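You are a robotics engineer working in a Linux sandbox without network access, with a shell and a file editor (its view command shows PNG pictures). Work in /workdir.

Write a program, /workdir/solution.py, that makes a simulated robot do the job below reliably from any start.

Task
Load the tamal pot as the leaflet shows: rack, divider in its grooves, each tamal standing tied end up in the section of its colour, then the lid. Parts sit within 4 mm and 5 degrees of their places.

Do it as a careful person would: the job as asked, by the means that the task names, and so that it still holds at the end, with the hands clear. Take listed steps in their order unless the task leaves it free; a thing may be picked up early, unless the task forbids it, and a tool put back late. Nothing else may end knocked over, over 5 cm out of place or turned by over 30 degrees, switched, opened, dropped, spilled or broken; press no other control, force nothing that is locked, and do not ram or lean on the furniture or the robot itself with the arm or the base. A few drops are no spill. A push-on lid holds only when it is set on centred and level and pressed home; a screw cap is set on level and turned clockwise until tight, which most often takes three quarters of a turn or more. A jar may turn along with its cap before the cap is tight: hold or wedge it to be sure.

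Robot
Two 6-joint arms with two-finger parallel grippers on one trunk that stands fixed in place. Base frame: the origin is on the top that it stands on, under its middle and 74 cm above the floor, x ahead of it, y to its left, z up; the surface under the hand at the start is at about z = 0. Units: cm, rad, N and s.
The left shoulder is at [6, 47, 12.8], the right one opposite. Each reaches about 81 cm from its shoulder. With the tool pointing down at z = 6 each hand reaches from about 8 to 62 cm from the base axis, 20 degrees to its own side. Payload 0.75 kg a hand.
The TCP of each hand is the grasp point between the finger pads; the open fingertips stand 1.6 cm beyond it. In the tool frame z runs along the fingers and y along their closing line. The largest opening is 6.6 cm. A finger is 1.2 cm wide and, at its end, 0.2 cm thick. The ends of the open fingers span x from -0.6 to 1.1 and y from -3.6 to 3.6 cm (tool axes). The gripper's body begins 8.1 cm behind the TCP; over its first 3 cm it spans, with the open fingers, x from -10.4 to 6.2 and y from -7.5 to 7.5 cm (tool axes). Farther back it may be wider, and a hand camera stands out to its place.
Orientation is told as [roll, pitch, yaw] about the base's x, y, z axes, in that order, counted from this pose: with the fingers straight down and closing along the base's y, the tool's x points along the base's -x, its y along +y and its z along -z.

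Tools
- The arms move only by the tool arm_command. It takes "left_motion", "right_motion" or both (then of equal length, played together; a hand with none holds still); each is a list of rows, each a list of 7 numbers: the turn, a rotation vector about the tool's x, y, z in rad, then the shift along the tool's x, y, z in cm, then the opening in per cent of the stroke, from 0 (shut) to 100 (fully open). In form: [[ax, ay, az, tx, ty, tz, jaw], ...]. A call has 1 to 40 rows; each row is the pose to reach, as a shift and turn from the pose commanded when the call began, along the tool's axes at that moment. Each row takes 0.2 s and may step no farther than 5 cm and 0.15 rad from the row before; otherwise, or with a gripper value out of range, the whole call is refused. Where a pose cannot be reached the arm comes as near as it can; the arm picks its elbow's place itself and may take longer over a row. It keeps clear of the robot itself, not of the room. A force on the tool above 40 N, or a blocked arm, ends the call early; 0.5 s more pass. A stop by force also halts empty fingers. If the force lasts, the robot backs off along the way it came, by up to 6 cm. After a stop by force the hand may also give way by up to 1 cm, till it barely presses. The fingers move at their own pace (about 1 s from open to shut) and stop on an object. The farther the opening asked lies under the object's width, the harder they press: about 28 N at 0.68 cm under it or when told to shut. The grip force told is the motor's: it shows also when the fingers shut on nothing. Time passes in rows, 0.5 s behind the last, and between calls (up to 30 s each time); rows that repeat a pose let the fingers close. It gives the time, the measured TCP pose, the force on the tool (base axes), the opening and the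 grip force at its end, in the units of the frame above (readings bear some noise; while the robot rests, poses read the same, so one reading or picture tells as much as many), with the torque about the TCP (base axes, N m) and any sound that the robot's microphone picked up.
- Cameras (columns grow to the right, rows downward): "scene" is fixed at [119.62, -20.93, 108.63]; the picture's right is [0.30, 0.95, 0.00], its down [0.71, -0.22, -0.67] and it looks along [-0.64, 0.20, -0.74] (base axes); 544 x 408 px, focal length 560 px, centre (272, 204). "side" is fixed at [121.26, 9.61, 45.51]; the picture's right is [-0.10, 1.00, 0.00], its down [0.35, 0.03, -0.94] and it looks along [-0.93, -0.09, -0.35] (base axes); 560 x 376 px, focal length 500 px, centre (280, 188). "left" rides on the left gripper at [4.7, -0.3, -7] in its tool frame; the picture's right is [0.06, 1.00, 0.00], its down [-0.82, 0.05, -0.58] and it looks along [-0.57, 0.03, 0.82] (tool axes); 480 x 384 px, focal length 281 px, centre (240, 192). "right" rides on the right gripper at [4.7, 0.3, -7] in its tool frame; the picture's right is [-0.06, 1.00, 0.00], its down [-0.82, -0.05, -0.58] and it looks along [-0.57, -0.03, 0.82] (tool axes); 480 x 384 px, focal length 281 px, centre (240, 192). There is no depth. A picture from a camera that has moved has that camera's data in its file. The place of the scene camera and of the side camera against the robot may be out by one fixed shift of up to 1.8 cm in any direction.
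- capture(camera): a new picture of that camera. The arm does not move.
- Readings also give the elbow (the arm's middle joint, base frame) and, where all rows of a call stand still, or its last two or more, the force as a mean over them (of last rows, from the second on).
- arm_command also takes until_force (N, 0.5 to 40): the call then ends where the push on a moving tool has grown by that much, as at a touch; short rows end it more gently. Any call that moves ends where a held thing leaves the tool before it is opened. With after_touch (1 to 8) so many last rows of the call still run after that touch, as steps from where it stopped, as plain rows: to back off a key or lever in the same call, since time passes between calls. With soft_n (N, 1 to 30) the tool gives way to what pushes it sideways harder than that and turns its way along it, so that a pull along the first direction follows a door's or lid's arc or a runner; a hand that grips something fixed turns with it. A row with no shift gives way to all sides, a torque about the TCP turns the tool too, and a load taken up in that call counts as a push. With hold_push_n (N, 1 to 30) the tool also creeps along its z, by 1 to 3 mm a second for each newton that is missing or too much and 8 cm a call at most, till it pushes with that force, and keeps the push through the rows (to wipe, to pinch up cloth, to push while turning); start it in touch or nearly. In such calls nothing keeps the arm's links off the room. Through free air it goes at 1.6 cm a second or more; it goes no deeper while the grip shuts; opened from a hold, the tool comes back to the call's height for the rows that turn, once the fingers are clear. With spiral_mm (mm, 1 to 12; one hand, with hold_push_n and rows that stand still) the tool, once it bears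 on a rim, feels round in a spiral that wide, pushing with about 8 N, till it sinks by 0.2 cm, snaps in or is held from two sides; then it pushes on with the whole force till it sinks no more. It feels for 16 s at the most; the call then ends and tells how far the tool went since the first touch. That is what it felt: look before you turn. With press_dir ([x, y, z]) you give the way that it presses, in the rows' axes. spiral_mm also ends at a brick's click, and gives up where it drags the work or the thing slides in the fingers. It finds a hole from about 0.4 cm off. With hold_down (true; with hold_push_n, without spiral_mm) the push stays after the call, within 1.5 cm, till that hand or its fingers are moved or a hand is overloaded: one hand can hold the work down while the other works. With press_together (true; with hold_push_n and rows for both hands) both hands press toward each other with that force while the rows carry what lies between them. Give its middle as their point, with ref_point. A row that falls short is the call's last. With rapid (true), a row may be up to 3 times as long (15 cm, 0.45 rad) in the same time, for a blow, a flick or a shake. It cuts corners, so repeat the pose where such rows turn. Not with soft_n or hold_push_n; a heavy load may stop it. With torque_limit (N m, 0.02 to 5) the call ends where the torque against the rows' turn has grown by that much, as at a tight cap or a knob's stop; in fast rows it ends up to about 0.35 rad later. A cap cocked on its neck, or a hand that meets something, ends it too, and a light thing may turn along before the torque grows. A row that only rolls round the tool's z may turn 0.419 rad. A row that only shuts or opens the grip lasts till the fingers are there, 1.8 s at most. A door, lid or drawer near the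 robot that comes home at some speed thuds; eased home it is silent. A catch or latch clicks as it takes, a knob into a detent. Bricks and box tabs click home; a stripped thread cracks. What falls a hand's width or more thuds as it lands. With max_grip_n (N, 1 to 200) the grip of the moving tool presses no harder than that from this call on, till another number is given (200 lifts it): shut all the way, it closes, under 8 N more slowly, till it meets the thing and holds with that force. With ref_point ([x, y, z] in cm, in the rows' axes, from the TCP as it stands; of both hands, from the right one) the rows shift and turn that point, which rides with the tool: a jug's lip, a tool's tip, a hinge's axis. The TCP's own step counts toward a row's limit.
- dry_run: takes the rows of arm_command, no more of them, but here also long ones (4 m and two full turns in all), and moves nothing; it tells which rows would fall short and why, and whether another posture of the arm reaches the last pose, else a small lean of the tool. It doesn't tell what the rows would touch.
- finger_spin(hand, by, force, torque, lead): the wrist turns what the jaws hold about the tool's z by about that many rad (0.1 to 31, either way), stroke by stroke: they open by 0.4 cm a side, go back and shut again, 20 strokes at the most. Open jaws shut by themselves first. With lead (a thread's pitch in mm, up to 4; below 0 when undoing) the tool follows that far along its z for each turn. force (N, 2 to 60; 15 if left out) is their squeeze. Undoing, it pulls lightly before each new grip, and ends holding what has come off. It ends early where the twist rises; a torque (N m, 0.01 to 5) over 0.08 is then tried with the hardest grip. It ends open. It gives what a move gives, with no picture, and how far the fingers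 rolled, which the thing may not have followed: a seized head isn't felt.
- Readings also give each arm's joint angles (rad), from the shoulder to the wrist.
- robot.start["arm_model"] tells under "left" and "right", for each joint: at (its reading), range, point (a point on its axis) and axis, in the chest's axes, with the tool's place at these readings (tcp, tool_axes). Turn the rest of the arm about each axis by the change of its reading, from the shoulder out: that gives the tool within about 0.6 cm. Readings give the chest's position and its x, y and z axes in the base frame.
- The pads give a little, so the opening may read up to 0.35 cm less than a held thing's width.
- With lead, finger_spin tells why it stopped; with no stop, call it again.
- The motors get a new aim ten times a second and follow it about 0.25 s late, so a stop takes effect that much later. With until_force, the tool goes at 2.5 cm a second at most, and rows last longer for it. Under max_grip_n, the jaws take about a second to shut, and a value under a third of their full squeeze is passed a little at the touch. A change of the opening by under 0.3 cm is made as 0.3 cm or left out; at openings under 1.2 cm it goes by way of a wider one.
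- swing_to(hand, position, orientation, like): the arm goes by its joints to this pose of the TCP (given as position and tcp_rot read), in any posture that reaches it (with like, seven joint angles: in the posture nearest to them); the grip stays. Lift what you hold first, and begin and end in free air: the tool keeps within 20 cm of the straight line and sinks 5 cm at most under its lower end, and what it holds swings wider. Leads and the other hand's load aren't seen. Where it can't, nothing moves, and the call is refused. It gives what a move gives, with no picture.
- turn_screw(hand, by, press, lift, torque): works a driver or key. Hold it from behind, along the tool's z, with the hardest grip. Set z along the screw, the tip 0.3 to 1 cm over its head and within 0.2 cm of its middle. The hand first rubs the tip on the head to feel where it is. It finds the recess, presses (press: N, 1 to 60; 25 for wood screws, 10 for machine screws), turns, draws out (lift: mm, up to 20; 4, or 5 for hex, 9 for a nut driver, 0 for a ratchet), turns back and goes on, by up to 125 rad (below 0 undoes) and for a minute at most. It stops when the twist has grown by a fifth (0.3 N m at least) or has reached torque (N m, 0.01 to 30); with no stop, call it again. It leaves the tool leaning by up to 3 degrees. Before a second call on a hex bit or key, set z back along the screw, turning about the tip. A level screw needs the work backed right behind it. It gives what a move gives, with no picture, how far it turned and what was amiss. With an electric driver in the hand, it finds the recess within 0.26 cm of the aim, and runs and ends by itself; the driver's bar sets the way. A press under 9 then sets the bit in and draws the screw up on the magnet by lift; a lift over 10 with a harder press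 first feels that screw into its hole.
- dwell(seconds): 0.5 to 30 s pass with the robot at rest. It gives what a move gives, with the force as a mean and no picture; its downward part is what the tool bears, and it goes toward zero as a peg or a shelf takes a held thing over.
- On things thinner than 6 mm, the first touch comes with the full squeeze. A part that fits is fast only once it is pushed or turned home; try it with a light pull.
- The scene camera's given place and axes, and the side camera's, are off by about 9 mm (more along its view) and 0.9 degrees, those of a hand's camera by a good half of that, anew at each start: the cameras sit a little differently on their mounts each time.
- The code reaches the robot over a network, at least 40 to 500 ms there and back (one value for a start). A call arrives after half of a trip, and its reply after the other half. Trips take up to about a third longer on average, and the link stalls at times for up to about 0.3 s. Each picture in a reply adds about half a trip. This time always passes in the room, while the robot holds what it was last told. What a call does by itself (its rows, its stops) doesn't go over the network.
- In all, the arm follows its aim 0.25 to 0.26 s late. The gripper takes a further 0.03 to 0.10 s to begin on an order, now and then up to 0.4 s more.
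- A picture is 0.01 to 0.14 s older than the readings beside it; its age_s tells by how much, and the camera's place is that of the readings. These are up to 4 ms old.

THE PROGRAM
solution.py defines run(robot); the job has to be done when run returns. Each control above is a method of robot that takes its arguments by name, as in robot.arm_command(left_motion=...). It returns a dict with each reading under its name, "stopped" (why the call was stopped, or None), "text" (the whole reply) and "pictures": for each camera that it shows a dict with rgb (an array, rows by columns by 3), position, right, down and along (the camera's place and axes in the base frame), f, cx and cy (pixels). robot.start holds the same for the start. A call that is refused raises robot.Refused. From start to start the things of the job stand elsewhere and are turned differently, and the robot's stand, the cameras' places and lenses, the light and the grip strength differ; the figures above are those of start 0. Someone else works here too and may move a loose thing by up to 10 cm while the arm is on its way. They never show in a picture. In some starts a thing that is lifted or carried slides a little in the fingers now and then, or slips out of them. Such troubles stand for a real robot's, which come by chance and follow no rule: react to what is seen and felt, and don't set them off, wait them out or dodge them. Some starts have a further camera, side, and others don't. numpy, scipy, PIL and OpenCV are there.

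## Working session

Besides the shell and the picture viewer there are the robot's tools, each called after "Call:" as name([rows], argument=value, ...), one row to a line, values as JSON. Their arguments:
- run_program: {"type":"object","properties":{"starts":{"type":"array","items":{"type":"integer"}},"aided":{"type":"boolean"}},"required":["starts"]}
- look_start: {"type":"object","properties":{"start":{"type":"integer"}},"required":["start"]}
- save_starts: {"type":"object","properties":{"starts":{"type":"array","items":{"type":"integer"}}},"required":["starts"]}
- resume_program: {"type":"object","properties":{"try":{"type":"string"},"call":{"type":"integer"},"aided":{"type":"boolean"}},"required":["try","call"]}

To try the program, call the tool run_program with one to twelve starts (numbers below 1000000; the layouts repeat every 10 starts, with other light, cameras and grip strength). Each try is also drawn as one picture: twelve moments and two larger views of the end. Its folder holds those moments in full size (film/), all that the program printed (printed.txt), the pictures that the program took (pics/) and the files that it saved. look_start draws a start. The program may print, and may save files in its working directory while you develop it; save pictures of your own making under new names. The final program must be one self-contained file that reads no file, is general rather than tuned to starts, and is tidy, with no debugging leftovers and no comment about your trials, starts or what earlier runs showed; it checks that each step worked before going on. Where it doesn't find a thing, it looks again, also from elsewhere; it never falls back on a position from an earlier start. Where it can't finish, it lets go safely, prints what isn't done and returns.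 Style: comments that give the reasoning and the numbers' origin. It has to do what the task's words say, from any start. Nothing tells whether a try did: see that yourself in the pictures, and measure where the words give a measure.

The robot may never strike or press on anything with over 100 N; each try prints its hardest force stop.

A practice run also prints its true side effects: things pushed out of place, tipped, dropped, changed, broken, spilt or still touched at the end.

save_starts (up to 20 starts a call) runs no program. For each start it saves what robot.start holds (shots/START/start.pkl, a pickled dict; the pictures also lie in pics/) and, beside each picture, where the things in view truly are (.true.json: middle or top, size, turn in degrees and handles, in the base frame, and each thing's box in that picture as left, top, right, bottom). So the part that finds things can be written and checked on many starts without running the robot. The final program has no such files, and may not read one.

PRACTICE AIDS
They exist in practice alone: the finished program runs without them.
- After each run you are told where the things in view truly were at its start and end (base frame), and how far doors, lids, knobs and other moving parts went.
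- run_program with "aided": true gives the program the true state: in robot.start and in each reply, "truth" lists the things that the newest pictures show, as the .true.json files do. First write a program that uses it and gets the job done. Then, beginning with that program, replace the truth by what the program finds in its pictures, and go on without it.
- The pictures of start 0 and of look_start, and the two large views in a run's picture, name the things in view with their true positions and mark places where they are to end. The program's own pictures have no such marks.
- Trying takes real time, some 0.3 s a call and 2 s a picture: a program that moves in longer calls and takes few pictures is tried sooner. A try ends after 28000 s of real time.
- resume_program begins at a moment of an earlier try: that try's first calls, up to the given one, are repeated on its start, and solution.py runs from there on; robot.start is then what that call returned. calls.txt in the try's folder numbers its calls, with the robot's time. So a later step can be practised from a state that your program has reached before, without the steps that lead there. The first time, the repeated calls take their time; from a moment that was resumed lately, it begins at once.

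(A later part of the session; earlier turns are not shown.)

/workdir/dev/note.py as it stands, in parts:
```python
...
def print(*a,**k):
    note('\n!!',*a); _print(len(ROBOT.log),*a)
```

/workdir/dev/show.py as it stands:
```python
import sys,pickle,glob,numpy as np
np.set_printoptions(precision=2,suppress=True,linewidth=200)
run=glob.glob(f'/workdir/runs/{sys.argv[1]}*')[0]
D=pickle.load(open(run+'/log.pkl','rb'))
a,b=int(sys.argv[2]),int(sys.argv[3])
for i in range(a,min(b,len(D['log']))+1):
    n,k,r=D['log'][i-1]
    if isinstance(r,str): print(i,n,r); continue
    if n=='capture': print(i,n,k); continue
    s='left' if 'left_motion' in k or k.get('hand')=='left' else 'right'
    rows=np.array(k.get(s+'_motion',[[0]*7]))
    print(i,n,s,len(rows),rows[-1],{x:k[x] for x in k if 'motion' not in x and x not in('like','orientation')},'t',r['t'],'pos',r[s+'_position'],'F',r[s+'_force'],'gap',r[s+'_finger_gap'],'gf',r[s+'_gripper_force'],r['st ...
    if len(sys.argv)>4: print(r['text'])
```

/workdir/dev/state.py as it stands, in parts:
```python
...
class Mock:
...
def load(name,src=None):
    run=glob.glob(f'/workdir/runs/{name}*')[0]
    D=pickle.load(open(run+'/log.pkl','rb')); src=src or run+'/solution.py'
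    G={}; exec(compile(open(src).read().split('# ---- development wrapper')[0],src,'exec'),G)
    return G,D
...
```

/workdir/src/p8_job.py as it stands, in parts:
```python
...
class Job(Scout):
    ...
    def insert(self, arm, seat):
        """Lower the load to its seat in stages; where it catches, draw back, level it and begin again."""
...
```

Call:
run_program(starts=[3,7,8,9,20,21,22,23,24,25,26,28], aided=true)

```text
start 3: the program did not end by itself; ended at 21 s after 1 calls; force stops 0; side effects: none; picture: runs/026_start3/film.png
truly, at the start (base frame, cm): steaming rack middle [42.8, -18.0, 7.5], turned 135.0 degrees; pot divider middle [50.2, 3.2, 5.8], turned -165.0 degrees; green tamal middle [13.4, 19.1, 6.4], turned 135.0 degrees; green tamal middle [22.6, 19.8, 6.4], turned 135.0 degrees; green tamal middle [4.2, 18.4, 6.4], turned 135.0 degrees; red tamal middle [14.1, 28.3, 6.4], turned 135.0 degrees; red tamal middle [12.7, 9.9, 6.4], turned 135.0 degrees; red tamal middle [17.7, 14.8, 6.4], turned 135.0 degrees; pink tamal middle [18.4, 24.0, 6.4], turned 135.0 degrees; pink tamal middle [9.2, 23.3, 6.4], turned 135.0 degrees; pink tamal middle [8.5, 14.1, 6.4], turned 135.0 degrees; domed lid middle [62.8, -16.8, 5.0], turned 135.0 degrees; tamal pot middle [27.9, -1.1, 7.0], turned 135.0 degrees; tamal work board middle [36.4, -0.4, 1.5], turned 135.0 degrees; leaflet middle [20.9, -26.9, 13.9], turned 121.0 degrees
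truly, at the end (base frame, cm): steaming rack middle [42.8, -18.0, 7.5], turned 135.0 degrees; pot divider middle [50.2, 3.2, 5.8], turned -165.0 degrees; green tamal middle [13.4, 19.1, 6.4], turned 135.0 degrees; green tamal middle [22.6, 19.8, 6.4], turned 135.0 degrees; green tamal middle [4.2, 18.4, 6.4], turned 135.0 degrees; red tamal middle [14.1, 28.3, 6.4], turned 135.0 degrees; red tamal middle [12.7, 9.9, 6.4], turned 135.0 degrees; red tamal middle [17.7, 14.8, 6.4], turned 135.0 degrees; pink tamal middle [18.4, 24.0, 6.4], turned 135.0 degrees; pink tamal middle [9.2, 23.3, 6.4], turned 135.0 degrees; pink tamal middle [8.5, 14.1, 6.4], turned 135.0 degrees; domed lid middle [62.8, -16.8, 5.0], turned 135.0 degrees; tamal pot middle [27.9, -1.1, 7.0], turned 135.0 degrees; tamal work board middle [36.4, -0.4, 1.5], turned 135.0 degrees; leaflet middle [20.9, -26.9, 13.9], turned 121.0 degrees

start 7: the program ran to its end; ended at 196 s after 28 calls; force stops 0; side effects: none; picture: runs/026_start7/film.png
truly, at the start (base frame, cm): steaming rack middle [42.8, -18.0, 7.5], turned 135.0 degrees; pot divider middle [50.2, 3.2, 5.8], turned -165.0 degrees; green tamal middle [13.4, 19.1, 6.4], turned 135.0 degrees; green tamal middle [22.6, 19.8, 6.4], turned 135.0 degrees; green tamal middle [4.2, 18.4, 6.4], turned 135.0 degrees; red tamal middle [14.1, 28.3, 6.4], turned 135.0 degrees; red tamal middle [12.7, 9.9, 6.4], turned 135.0 degrees; red tamal middle [17.7, 14.8, 6.4], turned 135.0 degrees; pink tamal middle [18.4, 24.0, 6.4], turned 135.0 degrees; pink tamal middle [9.2, 23.3, 6.4], turned 135.0 degrees; pink tamal middle [8.5, 14.1, 6.4], turned 135.0 degrees; domed lid middle [62.8, -16.8, 5.0], turned 135.0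 degrees; tamal work board middle [36.4, -0.4, 1.5], turned 135.0 degrees; tamal pot middle [27.9, -1.1, 7.0], turned 135.0 degrees; leaflet middle [17.0, -26.7, 13.3], turned 130.0 degrees
truly, at the end (base frame, cm): steaming rack middle [42.8, -18.0, 7.5], turned 135.0 degrees; pot divider middle [50.2, 3.2, 5.8], turned -165.0 degrees; green tamal middle [13.4, 19.1, 6.4], turned 135.0 degrees; green tamal middle [22.6, 19.8, 6.4], turned 135.0 degrees; green tamal middle [4.2, 18.4, 6.4], turned 135.0 degrees; red tamal middle [14.1, 28.3, 6.4], turned 135.0 degrees; red tamal middle [12.7, 9.9, 6.4], turned 135.0 degrees; red tamal middle [17.7, 14.8, 6.4], turned 135.0 degrees; pink tamal middle [18.4, 24.0, 6.4], turned 135.0 degrees; pink tamal middle [9.2, 23.3, 6.4], turned 135.0 degrees; pink tamal middle [8.5, 14.1, 6.4], turned 135.0 degrees; domed lid middle [62.8, -16.8, 5.0], turned 135.0 degrees; tamal work board middle [36.4, -0.4, 1.5], turned 135.0 degrees; tamal pot middle [27.9, -1.1, 7.0], turned 135.0 degrees; leaflet middle [17.0, -26.7, 13.3], turned 130.0 degrees
28 calls 28 cpu 66

start 8: the program ran to its end; ended at 201 s after 28 calls; force stops 0; side effects: none; picture: runs/026_start8/film.png
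truly, at the start (base frame, cm): steaming rack middle [42.8, -18.0, 7.5], turned 135.0 degrees; pot divider middle [50.2, 3.2, 5.8], turned -165.0 degrees; green tamal middle [13.4, 19.1, 6.4], turned 135.0 degrees; green tamal middle [22.6, 19.8, 6.4], turned 135.0 degrees; green tamal middle [4.2, 18.4, 6.4], turned 135.0 degrees; red tamal middle [14.1, 28.3, 6.4], turned 135.0 degrees; red tamal middle [12.7, 9.9, 6.4], turned 135.0 degrees; red tamal middle [17.7, 14.8, 6.4], turned 135.0 degrees; pink tamal middle [18.4, 24.0, 6.4], turned 135.0 degrees; pink tamal middle [9.2, 23.3, 6.4], turned 135.0 degrees; pink tamal middle [8.5, 14.1, 6.4], turned 135.0 degrees; domed lid middle [62.8, -16.8, 5.0], turned 135.0 degrees; tamal pot middle [27.9, -1.1, 7.0], turned 135.0 degrees; tamal work board middle [36.4, -0.4, 1.5], turned 135.0 degrees; leaflet middle [14.6, -24.8, 13.3], turned 147.0 degrees
truly, at the end (base frame, cm): steaming rack middle [42.8, -18.0, 7.5], turned 135.0 degrees; pot divider middle [50.2, 3.2, 5.8], turned -165.0 degrees; green tamal middle [13.4, 19.1, 6.4], turned 135.0 degrees; green tamal middle [22.6, 19.8, 6.4], turned 135.0 degrees; green tamal middle [4.2, 18.4, 6.4], turned 135.0 degrees; red tamal middle [14.1, 28.3, 6.4], turned 135.0 degrees; red tamal middle [12.7, 9.9, 6.4], turned 135.0 degrees; red tamal middle [17.7, 14.8, 6.4], turned 135.0 degrees; pink tamal middle [18.4, 24.0, 6.4], turned 135.0 degrees; pink tamal middle [9.2, 23.3, 6.4], turned 135.0 degrees; pink tamal middle [8.5, 14.1, 6.4], turned 135.0 degrees; domed lid middle [62.8, -16.8, 5.0], turned 135.0 degrees; tamal work board middle [36.4, -0.4, 1.5], turned 135.0 degrees; tamal pot middle [27.9, -1.1, 7.0], turned 135.0 degrees; leaflet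 middle [14.6, -24.8, 13.3], turned 147.0 degrees
28 calls 28 cpu 77

start 9: the program ran to its end; ended at 237 s after 40 calls; force stops 0; side effects: none; picture: runs/026_start9/film.png
truly, at the start (base frame, cm): steaming rack middle [42.8, -18.0, 7.5], turned 135.0 degrees; pot divider middle [50.2, 3.2, 5.8], turned -165.0 degrees; green tamal middle [13.4, 19.1, 6.4], turned 135.0 degrees; green tamal middle [22.6, 19.8, 6.4], turned 135.0 degrees; green tamal middle [4.2, 18.4, 6.4], turned 135.0 degrees; red tamal middle [14.1, 28.3, 6.4], turned 135.0 degrees; red tamal middle [12.7, 9.9, 6.4], turned 135.0 degrees; red tamal middle [17.7, 14.8, 6.4], turned 135.0 degrees; pink tamal middle [18.4, 24.0, 6.4], turned 135.0 degrees; pink tamal middle [9.2, 23.3, 6.4], turned 135.0 degrees; pink tamal middle [8.5, 14.1, 6.4], turned 135.0 degrees; domed lid middle [62.8, -16.8, 5.0], turned 135.0 degrees; tamal pot middle [27.9, -1.1, 7.0], turned 135.0 degrees; tamal work board middle [36.4, -0.4, 1.5], turned 135.0 degrees; leaflet middle [18.8, -20.7, 13.3], turned 137.0 degrees
truly, at the end (base frame, cm): steaming rack middle [42.8, -18.0, 7.5], turned 135.0 degrees; pot divider middle [50.2, 3.2, 5.8], turned -165.0 degrees; green tamal middle [13.4, 19.1, 6.4], turned 135.0 degrees; green tamal middle [22.6, 19.8, 6.4], turned 135.0 degrees; green tamal middle [4.2, 18.4, 6.4], turned 135.0 degrees; red tamal middle [14.1, 28.3, 6.4], turned 135.0 degrees; red tamal middle [12.7, 9.9, 6.4], turned 135.0 degrees; red tamal middle [17.7, 14.8, 6.4], turned 135.0 degrees; pink tamal middle [18.4, 24.0, 6.4], turned 135.0 degrees; pink tamal middle [9.2, 23.3, 6.4], turned 135.0 degrees; pink tamal middle [8.5, 14.1, 6.4], turned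 135.0 degrees; domed lid middle [62.8, -16.8, 5.0], turned 135.0 degrees; tamal work board middle [36.4, -0.4, 1.5], turned 135.0 degrees; tamal pot middle [27.9, -1.1, 7.0], turned 135.0 degrees; leaflet middle [18.8, -20.7, 13.3], turned 137.0 degrees
40 calls 40 cpu 91

start 20: the program ran to its end; ended at 197 s after 35 calls; force stops 0; side effects: none; picture: runs/026_start20/film.png
truly, at the start (base frame, cm): steaming rack middle [42.8, -18.0, 7.5], turned 135.0 degrees; pot divider middle [50.2, 3.2, 5.8], turned -165.0 degrees; green tamal middle [13.4, 19.1, 6.4], turned 135.0 degrees; green tamal middle [22.6, 19.8, 6.4], turned 135.0 degrees; green tamal middle [4.2, 18.4, 6.4], turned 135.0 degrees; red tamal middle [14.1, 28.3, 6.4], turned 135.0 degrees; red tamal middle [12.7, 9.9, 6.4], turned 135.0 degrees; red tamal middle [17.7, 14.8, 6.4], turned 135.0 degrees; pink tamal middle [18.4, 24.0, 6.4], turned 135.0 degrees; pink tamal middle [9.2, 23.3, 6.4], turned 135.0 degrees; pink tamal middle [8.5, 14.1, 6.4], turned 135.0 degrees; domed lid middle [62.8, -16.8, 5.0], turned 135.0 degrees; tamal pot middle [27.9, -1.1, 7.0], turned 135.0 degrees; tamal work board middle [36.4, -0.4, 1.5], turned 135.0 degrees; leaflet middle [19.0, -25.7, 13.3], turned 140.0 degrees
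truly, at the end (base frame, cm): steaming rack middle [42.8, -18.0, 7.5], turned 135.0 degrees; pot divider middle [50.2, 3.2, 5.8], turned -165.0 degrees; green tamal middle [13.4, 19.1, 6.4], turned 135.0 degrees; green tamal middle [22.6, 19.8, 6.4], turned 135.0 degrees; green tamal middle [4.2, 18.4, 6.4], turned 135.0 degrees; red tamal middle [14.1, 28.3, 6.4], turned 135.0 degrees; red tamal middle [12.7, 9.9, 6.4], turned 135.0 degrees; red tamal middle [17.7, 14.8, 6.4], turned 135.0 degrees; pink tamal middle [18.4, 24.0, 6.4], turned 135.0 degrees; pink tamal middle [9.2, 23.3, 6.4], turned 135.0 degrees; pink tamal middle [8.5, 14.1, 6.4], turned 135.0 degrees; domed lid middle [62.8, -16.8, 5.0], turned 135.0 degrees; tamal work board middle [36.4, -0.4, 1.5], turned 135.0 degrees; tamal pot middle [27.9, -1.1, 7.0], turned 135.0 degrees; leaflet middle [19.0, -25.7, 13.3], turned 140.0 degrees
2 REFUSED swing_to it found no way there; nothing moved
35 calls 35 cpu 82

start 21: the program ran to its end; ended at 150 s after 28 calls; force stops 0; side effects: none; picture: runs/026_start21/film.png
truly, at the start (base frame, cm): steaming rack middle [42.8, -18.0, 7.5], turned 135.0 degrees; pot divider middle [50.2, 3.2, 5.8], turned -165.0 degrees; green tamal middle [13.4, 19.1, 6.4], turned 135.0 degrees; green tamal middle [22.6, 19.8, 6.4], turned 135.0 degrees; green tamal middle [4.2, 18.4, 6.4], turned 135.0 degrees; red tamal middle [14.1, 28.3, 6.4], turned 135.0 degrees; red tamal middle [12.7, 9.9, 6.4], turned 135.0 degrees; red tamal middle [17.7, 14.8, 6.4], turned 135.0 degrees; pink tamal middle [18.4, 24.0, 6.4], turned 135.0 degrees; pink tamal middle [9.2, 23.3, 6.4], turned 135.0 degrees; pink tamal middle [8.5, 14.1, 6.4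], turned 135.0 degrees; domed lid middle [62.8, -16.8, 5.0], turned 135.0 degrees; tamal pot middle [27.9, -1.1, 7.0], turned 135.0 degrees; tamal work board middle [36.4, -0.4, 1.5], turned 135.0 degrees; leaflet middle [20.7, -30.8, 13.3], turned 131.0 degrees
truly, at the end (base frame, cm): steaming rack middle [42.8, -18.0, 7.5], turned 135.0 degrees; pot divider middle [50.2, 3.2, 5.8], turned -165.0 degrees; green tamal middle [13.4, 19.1, 6.4], turned 135.0 degrees; green tamal middle [22.6, 19.8, 6.4], turned 135.0 degrees; green tamal middle [4.2, 18.4, 6.4], turned 135.0 degrees; red tamal middle [14.1, 28.3, 6.4], turned 135.0 degrees; red tamal middle [12.7, 9.9, 6.4], turned 135.0 degrees; red tamal middle [17.7, 14.8, 6.4], turned 135.0 degrees; pink tamal middle [18.4, 24.0, 6.4], turned 135.0 degrees; pink tamal middle [9.2, 23.3, 6.4], turned 135.0 degrees; pink tamal middle [8.5, 14.1, 6.4], turned 135.0 degrees; domed lid middle [62.8, -16.8, 5.0], turned 135.0 degrees; tamal work board middle [36.4, -0.4, 1.5], turned 135.0 degrees; tamal pot middle [27.9, -1.1, 7.0], turned 135.0 degrees; leaflet middle [20.7, -30.8, 13.3], turned 131.0 degrees
28 calls 28 cpu 78

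start 22: the program ran to its end; ended at 202 s after 40 calls; force stops 0; side effects: none; picture: runs/026_start22/film.png
truly, at the start (base frame, cm): steaming rack middle [42.8, -18.0, 7.5], turned 135.0 degrees; pot divider middle [50.2, 3.2, 5.8], turned -165.0 degrees; green tamal middle [13.4, 19.1, 6.4], turned 135.0 degrees; green tamal middle [22.6, 19.8, 6.4], turned 135.0 degrees; green tamal middle [4.2, 18.4, 6.4], turned 135.0 degrees; red tamal middle [14.1, 28.3, 6.4], turned 135.0 degrees; red tamal middle [12.7, 9.9, 6.4], turned 135.0 degrees; red tamal middle [17.7, 14.8, 6.4], turned 135.0 degrees; pink tamal middle [18.4, 24.0, 6.4], turned 135.0 degrees; pink tamal middle [9.2, 23.3, 6.4], turned 135.0 degrees; pink tamal middle [8.5, 14.1, 6.4], turned 135.0 degrees; domed lid middle [62.8, -16.8, 5.0], turned 135.0 degrees; tamal pot middle [28.0, -1.1, 7.0], turned 135.0 degrees; tamal work board middle [36.4, -0.4, 1.5], turned 135.0 degrees; leaflet middle [21.4, -28.3, 14.2], turned 121.0 degrees
truly, at the end (base frame, cm): steaming rack middle [42.8, -18.0, 7.5], turned 135.0 degrees; pot divider middle [50.2, 3.2, 5.8], turned -165.0 degrees; green tamal middle [13.4, 19.1, 6.4], turned 135.0 degrees; green tamal middle [22.6, 19.8, 6.4], turned 135.0 degrees; green tamal middle [4.2, 18.4, 6.4], turned 135.0 degrees; red tamal middle [14.1, 28.3, 6.4], turned 135.0 degrees; red tamal middle [12.7, 9.9, 6.4], turned 135.0 degrees; red tamal middle [17.7, 14.8, 6.4], turned 135.0 degrees; pink tamal middle [18.4, 24.0, 6.4], turned 135.0 degrees; pink tamal middle [9.2, 23.3, 6.4], turned 135.0 degrees; pink tamal middle [8.5, 14.1, 6.4], turned 135.0 degrees; domed lid middle [62.8, -16.8, 5.0], turned 135.0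 degrees; tamal work board middle [36.4, -0.4, 1.5], turned 135.0 degrees; tamal pot middle [28.0, -1.1, 7.0], turned 135.0 degrees; leaflet middle [21.4, -28.3, 14.2], turned 121.0 degrees
40 calls 40 cpu 87

start 23: the program ran to its end; ended at 154 s after 28 calls; force stops 0; side effects: none; picture: runs/026_start23/film.png
truly, at the start (base frame, cm): steaming rack middle [42.8, -18.0, 7.5], turned 135.0 degrees; pot divider middle [50.2, 3.2, 5.8], turned -165.0 degrees; green tamal middle [13.4, 19.1, 6.4], turned 135.0 degrees; green tamal middle [22.6, 19.8, 6.4], turned 135.0 degrees; green tamal middle [4.2, 18.4, 6.4], turned 135.0 degrees; red tamal middle [14.1, 28.3, 6.4], turned 135.0 degrees; red tamal middle [12.7, 9.9, 6.4], turned 135.0 degrees; red tamal middle [17.7, 14.8, 6.4], turned 135.0 degrees; pink tamal middle [18.4, 24.0, 6.4], turned 135.0 degrees; pink tamal middle [9.2, 23.3, 6.4], turned 135.0 degrees; pink tamal middle [8.5, 14.1, 6.4], turned 135.0 degrees; domed lid middle [62.8, -16.8, 5.0], turned 135.0 degrees; tamal pot middle [27.9, -1.1, 7.0], turned 135.0 degrees; tamal work board middle [36.4, -0.4, 1.5], turned 135.0 degrees; leaflet middle [21.2, -26.9, 13.9], turned 122.0 degrees
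truly, at the end (base frame, cm): steaming rack middle [42.8, -18.0, 7.5], turned 135.0 degrees; pot divider middle [50.2, 3.2, 5.8], turned -165.0 degrees; green tamal middle [13.4, 19.1, 6.4], turned 135.0 degrees; green tamal middle [22.6, 19.8, 6.4], turned 135.0 degrees; green tamal middle [4.2, 18.4, 6.4], turned 135.0 degrees; red tamal middle [14.1, 28.3, 6.4], turned 135.0 degrees; red tamal middle [12.7, 9.9, 6.4], turned 135.0 degrees; red tamal middle [17.7, 14.8, 6.4], turned 135.0 degrees; pink tamal middle [18.4, 24.0, 6.4], turned 135.0 degrees; pink tamal middle [9.2, 23.3, 6.4], turned 135.0 degrees; pink tamal middle [8.5, 14.1, 6.4], turned 135.0 degrees; domed lid middle [62.8, -16.8, 5.0], turned 135.0 degrees; tamal work board middle [36.4, -0.4, 1.5], turned 135.0 degrees; tamal pot middle [27.9, -1.1, 7.0], turned 135.0 degrees; leaflet middle [21.2, -26.9, 13.9], turned 122.0 degrees
28 calls 28 cpu 77

start 24: the program ran to its end; ended at 158 s after 28 calls; force stops 0; side effects: none; picture: runs/026_start24/film.png
truly, at the start (base frame, cm): steaming rack middle [42.8, -18.0, 7.5], turned 135.0 degrees; pot divider middle [50.2, 3.2, 5.8], turned -165.0 degrees; green tamal middle [13.4, 19.1, 6.4], turned 135.0 degrees; green tamal middle [22.6, 19.8, 6.4], turned 135.0 degrees; green tamal middle [4.2, 18.4, 6.4], turned 135.0 degrees; red tamal middle [14.1, 28.3, 6.4], turned 135.0 degrees; red tamal middle [12.7, 9.9, 6.4], turned 135.0 degrees; red tamal middle [17.7, 14.8, 6.4], turned 135.0 degrees; pink tamal middle [18.4, 24.0, 6.4], turned 135.0 degrees; pink tamal middle [9.2, 23.3, 6.4], turned 135.0 degrees; pink tamal middle [8.5, 14.1, 6.4], turned 135.0 degrees; domed lid middle [62.8, -16.8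, 5.0], turned 135.0 degrees; tamal pot middle [27.9, -1.1, 7.0], turned 135.0 degrees; tamal work board middle [36.4, -0.4, 1.5], turned 135.0 degrees; leaflet middle [24.4, -30.6, 13.3], turned 132.0 degrees
truly, at the end (base frame, cm): steaming rack middle [42.8, -18.0, 7.5], turned 135.0 degrees; pot divider middle [50.2, 3.2, 5.8], turned -165.0 degrees; green tamal middle [13.4, 19.1, 6.4], turned 135.0 degrees; green tamal middle [22.6, 19.8, 6.4], turned 135.0 degrees; green tamal middle [4.2, 18.4, 6.4], turned 135.0 degrees; red tamal middle [14.1, 28.3, 6.4], turned 135.0 degrees; red tamal middle [12.7, 9.9, 6.4], turned 135.0 degrees; red tamal middle [17.7, 14.8, 6.4], turned 135.0 degrees; pink tamal middle [18.4, 24.0, 6.4], turned 135.0 degrees; pink tamal middle [9.2, 23.3, 6.4], turned 135.0 degrees; pink tamal middle [8.5, 14.1, 6.4], turned 135.0 degrees; domed lid middle [62.8, -16.8, 5.0], turned 135.0 degrees; tamal work board middle [36.4, -0.4, 1.5], turned 135.0 degrees; tamal pot middle [27.9, -1.1, 7.0], turned 135.0 degrees; leaflet middle [24.4, -30.6, 13.3], turned 132.0 degrees
28 calls 28 cpu 77

start 25: the program ran to its end; ended at 154 s after 29 calls; force stops 0; side effects: none; picture: runs/026_start25/film.png
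truly, at the start (base frame, cm): steaming rack middle [42.8, -18.0, 7.5], turned 135.0 degrees; pot divider middle [50.2, 3.2, 5.8], turned -165.0 degrees; green tamal middle [13.4, 19.1, 6.4], turned 135.0 degrees; green tamal middle [22.6, 19.8, 6.4], turned 135.0 degrees; green tamal middle [4.2, 18.4, 6.4], turned 135.0 degrees; red tamal middle [14.1, 28.3, 6.4], turned 135.0 degrees; red tamal middle [12.7, 9.9, 6.4], turned 135.0 degrees; red tamal middle [17.7, 14.8, 6.4], turned 135.0 degrees; pink tamal middle [18.4, 24.0, 6.4], turned 135.0 degrees; pink tamal middle [9.2, 23.3, 6.4], turned 135.0 degrees; pink tamal middle [8.5, 14.1, 6.4], turned 135.0 degrees; domed lid middle [62.8, -16.8, 5.0], turned 135.0 degrees; tamal pot middle [27.9, -1.1, 7.0], turned 135.0 degrees; tamal work board middle [36.4, -0.4, 1.5], turned 135.0 degrees; leaflet middle [21.4, -27.7, 13.3], turned 140.0 degrees
truly, at the end (base frame, cm): steaming rack middle [42.8, -18.0, 7.5], turned 135.0 degrees; pot divider middle [50.2, 3.2, 5.8], turned -165.0 degrees; green tamal middle [13.4, 19.1, 6.4], turned 135.0 degrees; green tamal middle [22.6, 19.8, 6.4], turned 135.0 degrees; green tamal middle [4.2, 18.4, 6.4], turned 135.0 degrees; red tamal middle [14.1, 28.3, 6.4], turned 135.0 degrees; red tamal middle [12.7, 9.9, 6.4], turned 135.0 degrees; red tamal middle [17.7, 14.8, 6.4], turned 135.0 degrees; pink tamal middle [18.4, 24.0, 6.4], turned 135.0 degrees; pink tamal middle [9.2, 23.3, 6.4], turned 135.0 degrees; pink tamal middle [8.5, 14.1, 6.4], turned 135.0 degrees; domed lid middle [62.8, -16.8, 5.0], turned 135.0 degrees; tamal work board middle [36.4, -0.4, 1.5], turned 135.0 degrees; tamal pot middle [27.9, -1.1, 7.0], turned 135.0 degrees; leaflet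 middle [21.4, -27.7, 13.3], turned 140.0 degrees
2 REFUSED swing_to it found no way there; nothing moved
29 calls 29 cpu 75

start 26: the program ran to its end; ended at 193 s after 34 calls; force stops 0; side effects: none; picture: runs/026_start26/film.png
truly, at the start (base frame, cm): steaming rack middle [42.8, -18.0, 7.5], turned 135.0 degrees; pot divider middle [50.2, 3.2, 5.8], turned -165.0 degrees; green tamal middle [13.4, 19.1, 6.4], turned 135.0 degrees; green tamal middle [22.6, 19.8, 6.4], turned 135.0 degrees; green tamal middle [4.2, 18.4, 6.4], turned 135.0 degrees; red tamal middle [14.1, 28.3, 6.4], turned 135.0 degrees; red tamal middle [12.7, 9.9, 6.4], turned 135.0 degrees; red tamal middle [17.7, 14.8, 6.4], turned 135.0 degrees; pink tamal middle [18.4, 24.0, 6.4], turned 135.0 degrees; pink tamal middle [9.2, 23.3, 6.4], turned 135.0 degrees; pink tamal middle [8.5, 14.1, 6.4], turned 135.0 degrees; domed lid middle [62.8, -16.8, 5.0], turned 135.0 degrees; tamal pot middle [27.9, -1.1, 7.0], turned 135.0 degrees; tamal work board middle [36.4, -0.4, 1.5], turned 135.0 degrees; leaflet middle [15.1, -27.8, 13.3], turned 146.0 degrees
truly, at the end (base frame, cm): steaming rack middle [42.8, -18.0, 7.5], turned 135.0 degrees; pot divider middle [50.2, 3.2, 5.8], turned -165.0 degrees; green tamal middle [13.4, 19.1, 6.4], turned 135.0 degrees; green tamal middle [22.6, 19.8, 6.4], turned 135.0 degrees; green tamal middle [4.2, 18.4, 6.4], turned 135.0 degrees; red tamal middle [14.1, 28.3, 6.4], turned 135.0 degrees; red tamal middle [12.7, 9.9, 6.4], turned 135.0 degrees; red tamal middle [17.7, 14.8, 6.4], turned 135.0 degrees; pink tamal middle [18.4, 24.0, 6.4], turned 135.0 degrees; pink tamal middle [9.2, 23.3, 6.4], turned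 135.0 degrees; pink tamal middle [8.5, 14.1, 6.4], turned 135.0 degrees; domed lid middle [62.8, -16.8, 5.0], turned 135.0 degrees; tamal work board middle [36.4, -0.4, 1.5], turned 135.0 degrees; tamal pot middle [27.9, -1.1, 7.0], turned 135.0 degrees; leaflet middle [15.1, -27.8, 13.3], turned 146.0 degrees
34 calls 34 cpu 73

start 28: the program ran to its end; ended at 182 s after 34 calls; force stops 0; side effects: none; picture: runs/026_start28/film.png
truly, at the start (base frame, cm): steaming rack middle [42.8, -18.0, 7.5], turned 135.0 degrees; pot divider middle [50.2, 3.2, 5.8], turned -165.0 degrees; green tamal middle [13.4, 19.1, 6.4], turned 135.0 degrees; green tamal middle [22.6, 19.8, 6.4], turned 135.0 degrees; green tamal middle [4.2, 18.4, 6.4], turned 135.0 degrees; red tamal middle [14.1, 28.3, 6.4], turned 135.0 degrees; red tamal middle [12.7, 9.9, 6.4], turned 135.0 degrees; red tamal middle [17.7, 14.8, 6.4], turned 135.0 degrees; pink tamal middle [18.4, 24.0, 6.4], turned 135.0 degrees; pink tamal middle [9.2, 23.3, 6.4], turned 135.0 degrees; pink tamal middle [8.5, 14.1, 6.4], turned 135.0 degrees; domed lid middle [62.8, -16.8, 5.0], turned 135.0 degrees; tamal pot middle [27.9, -1.1, 7.0], turned 135.0 degrees; tamal work board middle [36.4, -0.4, 1.5], turned 135.0 degrees; leaflet middle [14.6, -24.8, 13.3], turned 147.0 degrees
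truly, at the end (base frame, cm): steaming rack middle [42.8, -18.0, 7.5], turned 135.0 degrees; pot divider middle [50.2, 3.2, 5.8], turned -165.0 degrees; green tamal middle [13.4, 19.1, 6.4], turned 135.0 degrees; green tamal middle [22.6, 19.8, 6.4], turned 135.0 degrees; green tamal middle [4.2, 18.4, 6.4], turned 135.0 degrees; red tamal middle [14.1, 28.3, 6.4], turned 135.0 degrees; red tamal middle [12.7, 9.9, 6.4], turned 135.0 degrees; red tamal middle [17.7, 14.8, 6.4], turned 135.0 degrees; pink tamal middle [18.4, 24.0, 6.4], turned 135.0 degrees; pink tamal middle [9.2, 23.3, 6.4], turned 135.0 degrees; pink tamal middle [8.5, 14.1, 6.4], turned 135.0 degrees; domed lid middle [62.8, -16.8, 5.0], turned 135.0 degrees; tamal work board middle [36.4, -0.4, 1.5], turned 135.0 degrees; tamal pot middle [27.9, -1.1, 7.0], turned 135.0 degrees; leaflet middle [14.6, -24.8, 13.3], turned 147.0 degrees
34 calls 34 cpu 79
```

```bash
cd /workdir && ls -la runs/026_start3 runs/026_start3/*/; cat runs/026_start3/printed.txt runs/026_start3/calls.txt; for s in 7 8 9 20 21 22 23 24 25 26 28; do echo "== $s: $(grep -oE 'd[0-9.]+ sc[0-9.]+ +pot sh[0-9.]+|RETUNE|REJ|NO' runs/026_start$s/notes.txt | sed 's/ *pot//' | tr '\n' '|' | cut -c1-420)"; done; free -m
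```

```text
runs/026_start3:
total 1272
drwxr-xr-x  4 agent agent    4096 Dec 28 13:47 .
drwxr-xr-x 36 agent agent    4096 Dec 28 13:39 ..
-rw-r--r--  1 agent agent      18 Jan  1  1970 calls.txt
drwxr-xr-x  2 agent agent    4096 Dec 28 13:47 film
-rw-r--r--  1 agent agent 1167813 Jan  1  1970 film.png
drwxr-xr-x  2 agent agent    4096 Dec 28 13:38 pics
-rw-r--r--  1 agent agent       0 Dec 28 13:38 printed.txt
-rw-r--r--  1 agent agent  107940 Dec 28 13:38 solution.py

runs/026_start3/film/:
total 3800
drwxr-xr-x 2 agent agent   4096 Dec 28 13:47 .
drwxr-xr-x 4 agent agent   4096 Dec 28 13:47 ..
-rw-r--r-- 1 agent agent 345714 Jan  1  1970 00_0s.png
-rw-r--r-- 1 agent agent 345714 Jan  1  1970 01_0s.png
-rw-r--r-- 1 agent agent 345714 Jan  1  1970 02_0s.png
-rw-r--r-- 1 agent agent 298634 Jan  1  1970 03_21s.png
-rw-r--r-- 1 agent agent 298634 Jan  1  1970 04_21s.png
-rw-r--r-- 1 agent agent 298634 Jan  1  1970 05_21s.png
-rw-r--r-- 1 agent agent 298634 Jan  1  1970 06_21s.png
-rw-r--r-- 1 agent agent 298634 Jan  1  1970 07_21s.png
-rw-r--r-- 1 agent agent 298634 Jan  1  1970 08_21s.png
-rw-r--r-- 1 agent agent 345587 Jan  1  1970 09_21s.png
-rw-r--r-- 1 agent agent 345587 Jan  1  1970 10_21s.png
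-rw-r--r-- 1 agent agent 345587 Jan  1  1970 11_21s.png

runs/026_start3/pics/:
total 1284
drwxr-xr-x 2 agent agent   4096 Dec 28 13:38 .
drwxr-xr-x 4 agent agent   4096 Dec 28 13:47 ..
-rw-r--r-- 1 agent agent    194 Jan  1  1970 000_left.json
-rw-r--r-- 1 agent agent 266660 Jan  1  1970 000_left.png
-rw-r--r-- 1 agent agent    196 Jan  1  1970 000_right.json
-rw-r--r-- 1 agent agent 278375 Jan  1  1970 000_right.png
-rw-r--r-- 1 agent agent    191 Jan  1  1970 000_scene.json
-rw-r--r-- 1 agent agent 382576 Jan  1  1970 000_scene.png
-rw-r--r-- 1 agent agent    194 Jan  1  1970 000_side.json
-rw-r--r-- 1 agent agent 352582 Jan  1  1970 000_side.png
1 21.3 s swing_to
== 7: d2.39 sc0.74 sh0.95|d0.50 sc0.74 sh0.84|d0.52 sc0.76 sh0.83|d2.43 sc0.75 sh0.90|d0.33 sc0.76 sh0.97|d0.28 sc0.77 sh0.97|REJ|
== 8: d2.56 sc0.76 sh0.93|d0.36 sc0.76 sh0.94|d0.27 sc0.76 sh0.96|d2.23 sc0.76 sh0.92|d0.44 sc0.72 sh0.94|d0.51 sc0.77 sh0.80|REJ|REJ|
== 9: d2.41 sc0.73 sh0.97|d0.33 sc0.75 sh0.96|d0.31 sc0.76 sh0.94|d2.45 sc0.74 sh0.88|d0.35 sc0.74 sh0.93|d0.51 sc0.71 sh0.82|REJ|REJ|NO|d0.34 sc0.70 sh0.91|d0.17 sc0.53 sh0.91|NO|d0.35 sc0.47 sh0.44|REJ|d0.14 sc0.70 sh0.93|REJ|REJ|REJ|
== 20: d2.40 sc0.75 sh0.96|d0.57 sc0.77 sh0.97|d0.28 sc0.77 sh0.97|d2.24 sc0.66 sh0.72|d0.46 sc0.64 sh0.81|d0.52 sc0.59 sh0.71|RETUNE|d2.23 sc0.71 sh0.87|d0.46 sc0.69 sh0.82|d0.33 sc0.76 sh0.94|
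== 21: d2.56 sc0.76 sh0.96|d0.38 sc0.77 sh0.95|d0.28 sc0.78 sh0.96|d2.23 sc0.75 sh0.93|d0.50 sc0.76 sh0.93|d0.51 sc0.78 sh0.84|
== 22: d2.58 sc0.75 sh0.95|d0.40 sc0.76 sh0.95|d0.36 sc0.76 sh0.96|d2.63 sc0.75 sh0.82|d0.39 sc0.75 sh0.96|d0.49 sc0.75 sh0.85|REJ|REJ|REJ|d0.22 sc0.76 sh0.88|d0.11 sc0.71 sh0.84|d0.15 sc0.41 sh0.84|d0.13 sc0.54 sh0.87|REJ|
== 23: d2.40 sc0.74 sh0.80|d0.57 sc0.76 sh0.95|d0.34 sc0.76 sh0.94|d2.64 sc0.74 sh0.90|d0.37 sc0.74 sh0.89|d0.50 sc0.73 sh0.84|REJ|REJ|REJ|
== 24: d2.40 sc0.75 sh0.96|d0.57 sc0.76 sh0.95|d0.34 sc0.77 sh0.96|d2.62 sc0.76 sh0.91|d0.35 sc0.75 sh0.92|d0.49 sc0.74 sh0.88|REJ|REJ|REJ|
== 25: d2.38 sc0.75 sh0.96|d0.60 sc0.76 sh0.93|d0.28 sc0.76 sh0.96|d2.24 sc0.74 sh0.90|d0.47 sc0.75 sh0.85|d0.51 sc0.77 sh0.91|REJ|REJ|REJ|REJ|
== 26: d2.58 sc0.76 sh0.91|d0.32 sc0.76 sh0.91|d0.28 sc0.76 sh0.91|d2.23 sc0.73 sh0.84|d0.47 sc0.74 sh0.75|d0.53 sc0.70 sh0.84|RETUNE|d2.22 sc0.74 sh0.92|d0.40 sc0.75 sh0.94|d0.46 sc0.76 sh0.85|REJ|REJ|
== 28: d2.58 sc0.75 sh0.92|d0.40 sc0.76 sh0.93|d0.27 sc0.76 sh0.95|d2.23 sc0.75 sh0.89|d0.46 sc0.62 sh0.95|d0.52 sc0.65 sh0.74|RETUNE|d2.22 sc0.76 sh0.93|d0.39 sc0.74 sh0.92|d0.47 sc0.77 sh0.84|REJ|REJ|
               total        used        free      shared  buff/cache   available
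Mem:            3984         370        3409          13         427        3614
Swap:              0           0           0
```

View /workdir/runs/026_start3/film.png

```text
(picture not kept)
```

```bash
cd /workdir && ls -la --time-style=full-iso runs/026_start*/solution.py runs/026_start*/log.pkl | awk '{print $7, $9}'; python3 dev/show.py 025_start3 1 3 v | cut -c1-600; python3 dev/show.py 026_start23 1 2 v| cut -c1-400;  dmesg 2>/dev/null | tail -3
```

```text
13:52:56.975226647 runs/026_start20/log.pkl
13:38:46.062368789 runs/026_start20/solution.py
13:52:30.395225525 runs/026_start21/log.pkl
13:39:02.743769971 runs/026_start21/solution.py
13:53:18.647574960 runs/026_start22/log.pkl
13:39:03.315807950 runs/026_start22/solution.py
13:52:42.631226042 runs/026_start23/log.pkl
13:39:21.759400422 runs/026_start23/solution.py
13:52:46.215226193 runs/026_start24/log.pkl
13:39:18.381830426 runs/026_start24/solution.py
13:52:17.591224985 runs/026_start25/log.pkl
13:39:01.829866127 runs/026_start25/solution.py
13:52:47.619449717 runs/026_start26/log.pkl
13:39:17.669160496 runs/026_start26/solution.py
13:52:58.307226703 runs/026_start28/log.pkl
13:39:17.857409121 runs/026_start28/solution.py
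13:38:46.634309818 runs/026_start3/solution.py
13:52:37.167225811 runs/026_start7/log.pkl
13:39:01.461319544 runs/026_start7/solution.py
13:52:44.883226137 runs/026_start8/log.pkl
13:38:46.227173627 runs/026_start8/solution.py
13:53:27.031227914 runs/026_start9/log.pkl
13:38:46.479885018 runs/026_start9/solution.py
1 swing_to left 1 [0 0 0 0 0 0 0] {'hand': 'left', 'position': [32.5399352401866, 26.37007744346031, 30.71995618660303]} t 25.6 pos [32.45, 26.48, 30.08] F [-1.8, 1.9, -2.5] gap 6.61 gf 0.0  []
t: 25.6
left_position: [32.45, 26.48, 30.08]
left_tcp_rot: [0.03, 0.033, 0.0]
left_force: [-1.8, 1.9, -2.5]
left_ft_torque: [0.0, -0.04, -0.05]
left_finger_gap: 6.61
left_gripper_force: 0.0
left_joint angles: [0.661, -0.024, 0.0, 1.358, -0.003, 1.854, 0.66]
left_elbow: [10.11, 43.8, 42.91]
right_position: [28.59, -3.15, 27.18]
right_tcp_rot: [-0.021, 0.01, 0.007]
right_force: [0.0, 0.5, -0.2]
right_ft_torque: [-0.02, -0.04, 0.01]
right_finger_gap: 6.61
right_gripper_force: 0.0
right_joint angles: [1.096, 0.714, 0.0, 0.311, 0.0, 2.14, 1.087]
right_elbow: [17.1, -25.49, 31.6]
chest position: [0.01, 0.02, 12.79]
chest axes: [[1.0, 0.0, 0.0], [0.0, 1.0, 0.0], [0.0, 0.0, 1.0]]
2 swing_to REFUSED it found no way there; nothing moved
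3 swing_to right 1 [0 0 0 0 0 0 0] {'hand': 'right', 'position': [27.6738488498536, -4.937201901536252, 28.180389387815232]} t 26.9 pos [27.89, -4.48, 26.6] F [2.6, 5.8, 2.3] gap 6.61 gf 0.2  []
t: 26.9
left_position: [32.45, 26.48, 30.11]
left_tcp_rot: [0.03, 0.033, 0.0]
left_force: [-3.1, 1.7, -2.2]
left_ft_torque: [0.0, -0.03, -0.03]
left_finger_gap: 6.61
left_gripper_force: 0.1
left_joint angles: [0.661, -0.024, 0.0, 1.356, -0.003, 1.855, 0.66]
left_elbow: [10.11, 43.8, 42.91]
right_position: [27.89, -4.48, 26.6]
right_tcp_rot: [-0.047, 0.024, 0.007]
right_force: [2.6, 5.8, 2.3]
right_ft_torque: [0.02, 0.0, -0.04]
right_finger_gap: 6.61
right_gripper_force: 0.2
right_joint angles: [1.096, 0.576, 0.0, 0.59, 0.0, 2.03, 1.086]
right_elbow: [15.8, -28.0, 34.7]
chest position: [0.01, 0.02, 12.79]
chest axes: [[1.0, 0.0, 0.0], [0.0, 1.0, 0.0], [0.0, 0.0, 1.0]]
1 swing_to left 1 [0 0 0 0 0 0 0] {'hand': 'left', 'position': [34.03997942569998, 31.190014902070807, 30.609981195536566]} t 0.9 pos [33.95, 31.3, 29.89] F [-2.2, 1.3, -2.2] gap 6.6 gf 0.1  []
t: 0.9
left_position: [33.95, 31.3, 29.89]
left_tcp_rot: [0.024, 0.039, 0.002]
left_force: [-2.2, 1.3, -2.2]
left_ft_torque: [0.03, -0.01, -0.01]
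left_finger_gap: 6.6
left_gripper_force: 0.1
left_joint angles: [0.513, -0.075, 0.0, 1.421, -0.002, 1.841, 0.513]
left_elbow: [9.2, 45.21, 43.2]
right_position: [28.35, -4.12, 24.55]
right_tcp_rot: [-0.019, 0.012, 0.009]
right_force: [0.7, 0.7, -0.1]
right_ft_torque: [-0.04, -0.01, 0.03]
right_finger_gap: 6.6
right_gripper_force: 0.0
right_joint angles: [1.089, 0.52, 0.0, 0.757, 0.002, 1.887, 1.08]
right_elbow: [15.31, -29.2, 35.91]
chest position: [0.01, 0.0, 12.8]
chest axes: [[1.0, 0.0, 0.0], [0.0, 1.0, 0.0], [0.0, 0.0, 1.0]]
2 swing_to right 1 [0 0 0 0 0 0 0] {'hand': 'right', 'position': [28.37994394105117, -4.140102869685964, 26.049956722526854]} t 2.4 pos [28.34, -4.17, 25.11] F [-2.5, -5.3, -2.8] gap 6.6 gf 0.0  []
t: 2.4
left_position: [33.98, 31.28, 29.92]
left_tcp_rot: [0.024, 0.039, 0.002]
left_force: [-1.5, 1.3, -1.4]
left_ft_torque: [-0.01, -0.07, 0.03]
left_finger_gap: 6.6
left_gripper_force: 0.1
left_joint angles: [0.513, -0.073, 0.0, 1.417, -0.002, 1.843, 0.513]
left_elbow: [9.3, 45.2, 43.22]
right_position: [28.34, -4.17, 25.11]
right_tcp_rot: [-0.044, 0.025, 0.009]
right_force: [-2.5, -5.3, -2.8]
right_ft_torque: [-0.03, -0.02, 0.01]
right_finger_gap: 6.6
right_gripper_force: 0.0
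right_joint angles: [1.089, 0.564, 0.0, 0.665, 0.002, 1.963, 1.08]
right_elbow: [15.71, -28.32, 35.0]
chest position: [0.01, 0.0, 12.8]
chest axes: [[1.0, 0.0, 0.0], [0.0, 1.0, 0.0], [0.0, 0.0, 1.0]]
```

```bash
cd /workdir && for d in runs/026_start*; do echo $d $(head -3 $d/calls.txt | tr '\n' ';'); done; cat > tmp/a.py <<'EOF'
import sys,resource,time; sys.path.insert(0,'dev'); import state
t=time.time(); G,D=state.load('026_start9'); print('loaded',resource.getrusage(0).ru_maxrss/1024)
M=G['ROBOT']=state.Mock(D,10**6); oi=G['Picture'].__init__
def pi(s,*a,**k): oi(s,*a,**k); print(len(M.log),'%.0f MB %.0f s'%(resource.getrusage(0).ru_maxrss/1024,time.time()-t),end='; ')
G['Picture'].__init__=pi
try: G['run'](M)
except state.End: pass
print('end',resource.getrusage(0).ru_maxrss/1024)
EOF
python3 tmp/a.py
```

```text
runs/026_start20 1 0.8 s swing_to;2 3.2 s swing_to;3 8.7 s arm_command;
runs/026_start21 1 0.9 s swing_to;2 2.2 s swing_to;3 7.5 s arm_command;
runs/026_start22 1 0.9 s swing_to;2 2.3 s swing_to;3 7.7 s arm_command;
runs/026_start23 1 0.9 s swing_to;2 2.4 s swing_to;3 7.8 s arm_command;
runs/026_start24 1 0.8 s swing_to;2 2.2 s swing_to;3 7.5 s arm_command;
runs/026_start25 1 0.8 s swing_to;2 2.8 s swing_to;3 8.1 s arm_command;
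runs/026_start26 1 0.8 s swing_to;2 2.2 s swing_to;3 8.2 s arm_command;
runs/026_start28 1 0.8 s swing_to;2 2.2 s swing_to;3 7.7 s arm_command;
runs/026_start3 1 21.3 s swing_to;
runs/026_start7 1 13.0 s swing_to;2 14.1 s swing_to;3 18.8 s arm_command;
runs/026_start8 1 21.5 s swing_to;2 22.6 s swing_to;3 28.3 s arm_command;
runs/026_start9 1 1.0 s swing_to;2 2.8 s swing_to;3 8.9 s arm_command;
loaded 92.46484375
0 104 MB 1 s; 0 109 MB 1 s; 4 385 MB 18 s; 6 385 MB 20 s; 8 385 MB 20 s; 10 385 MB 21 s; 12 385 MB 23 s; 14 385 MB 23 s; 15 385 MB 23 s; 17 385 MB 24 s; 19 385 MB 25 s; 21 385 MB 37 s; 23 385 MB 41 s; 25 385 MB 42 s; 27 385 MB 42 s; 29 385 MB 42 s; 31 506 MB 46 s; 33 506 MB 50 s; 34 506 MB 53 s; 36 506 MB 54 s; 38 506 MB 54 s; 40 506 MB 54 s; end 505.94921875
```

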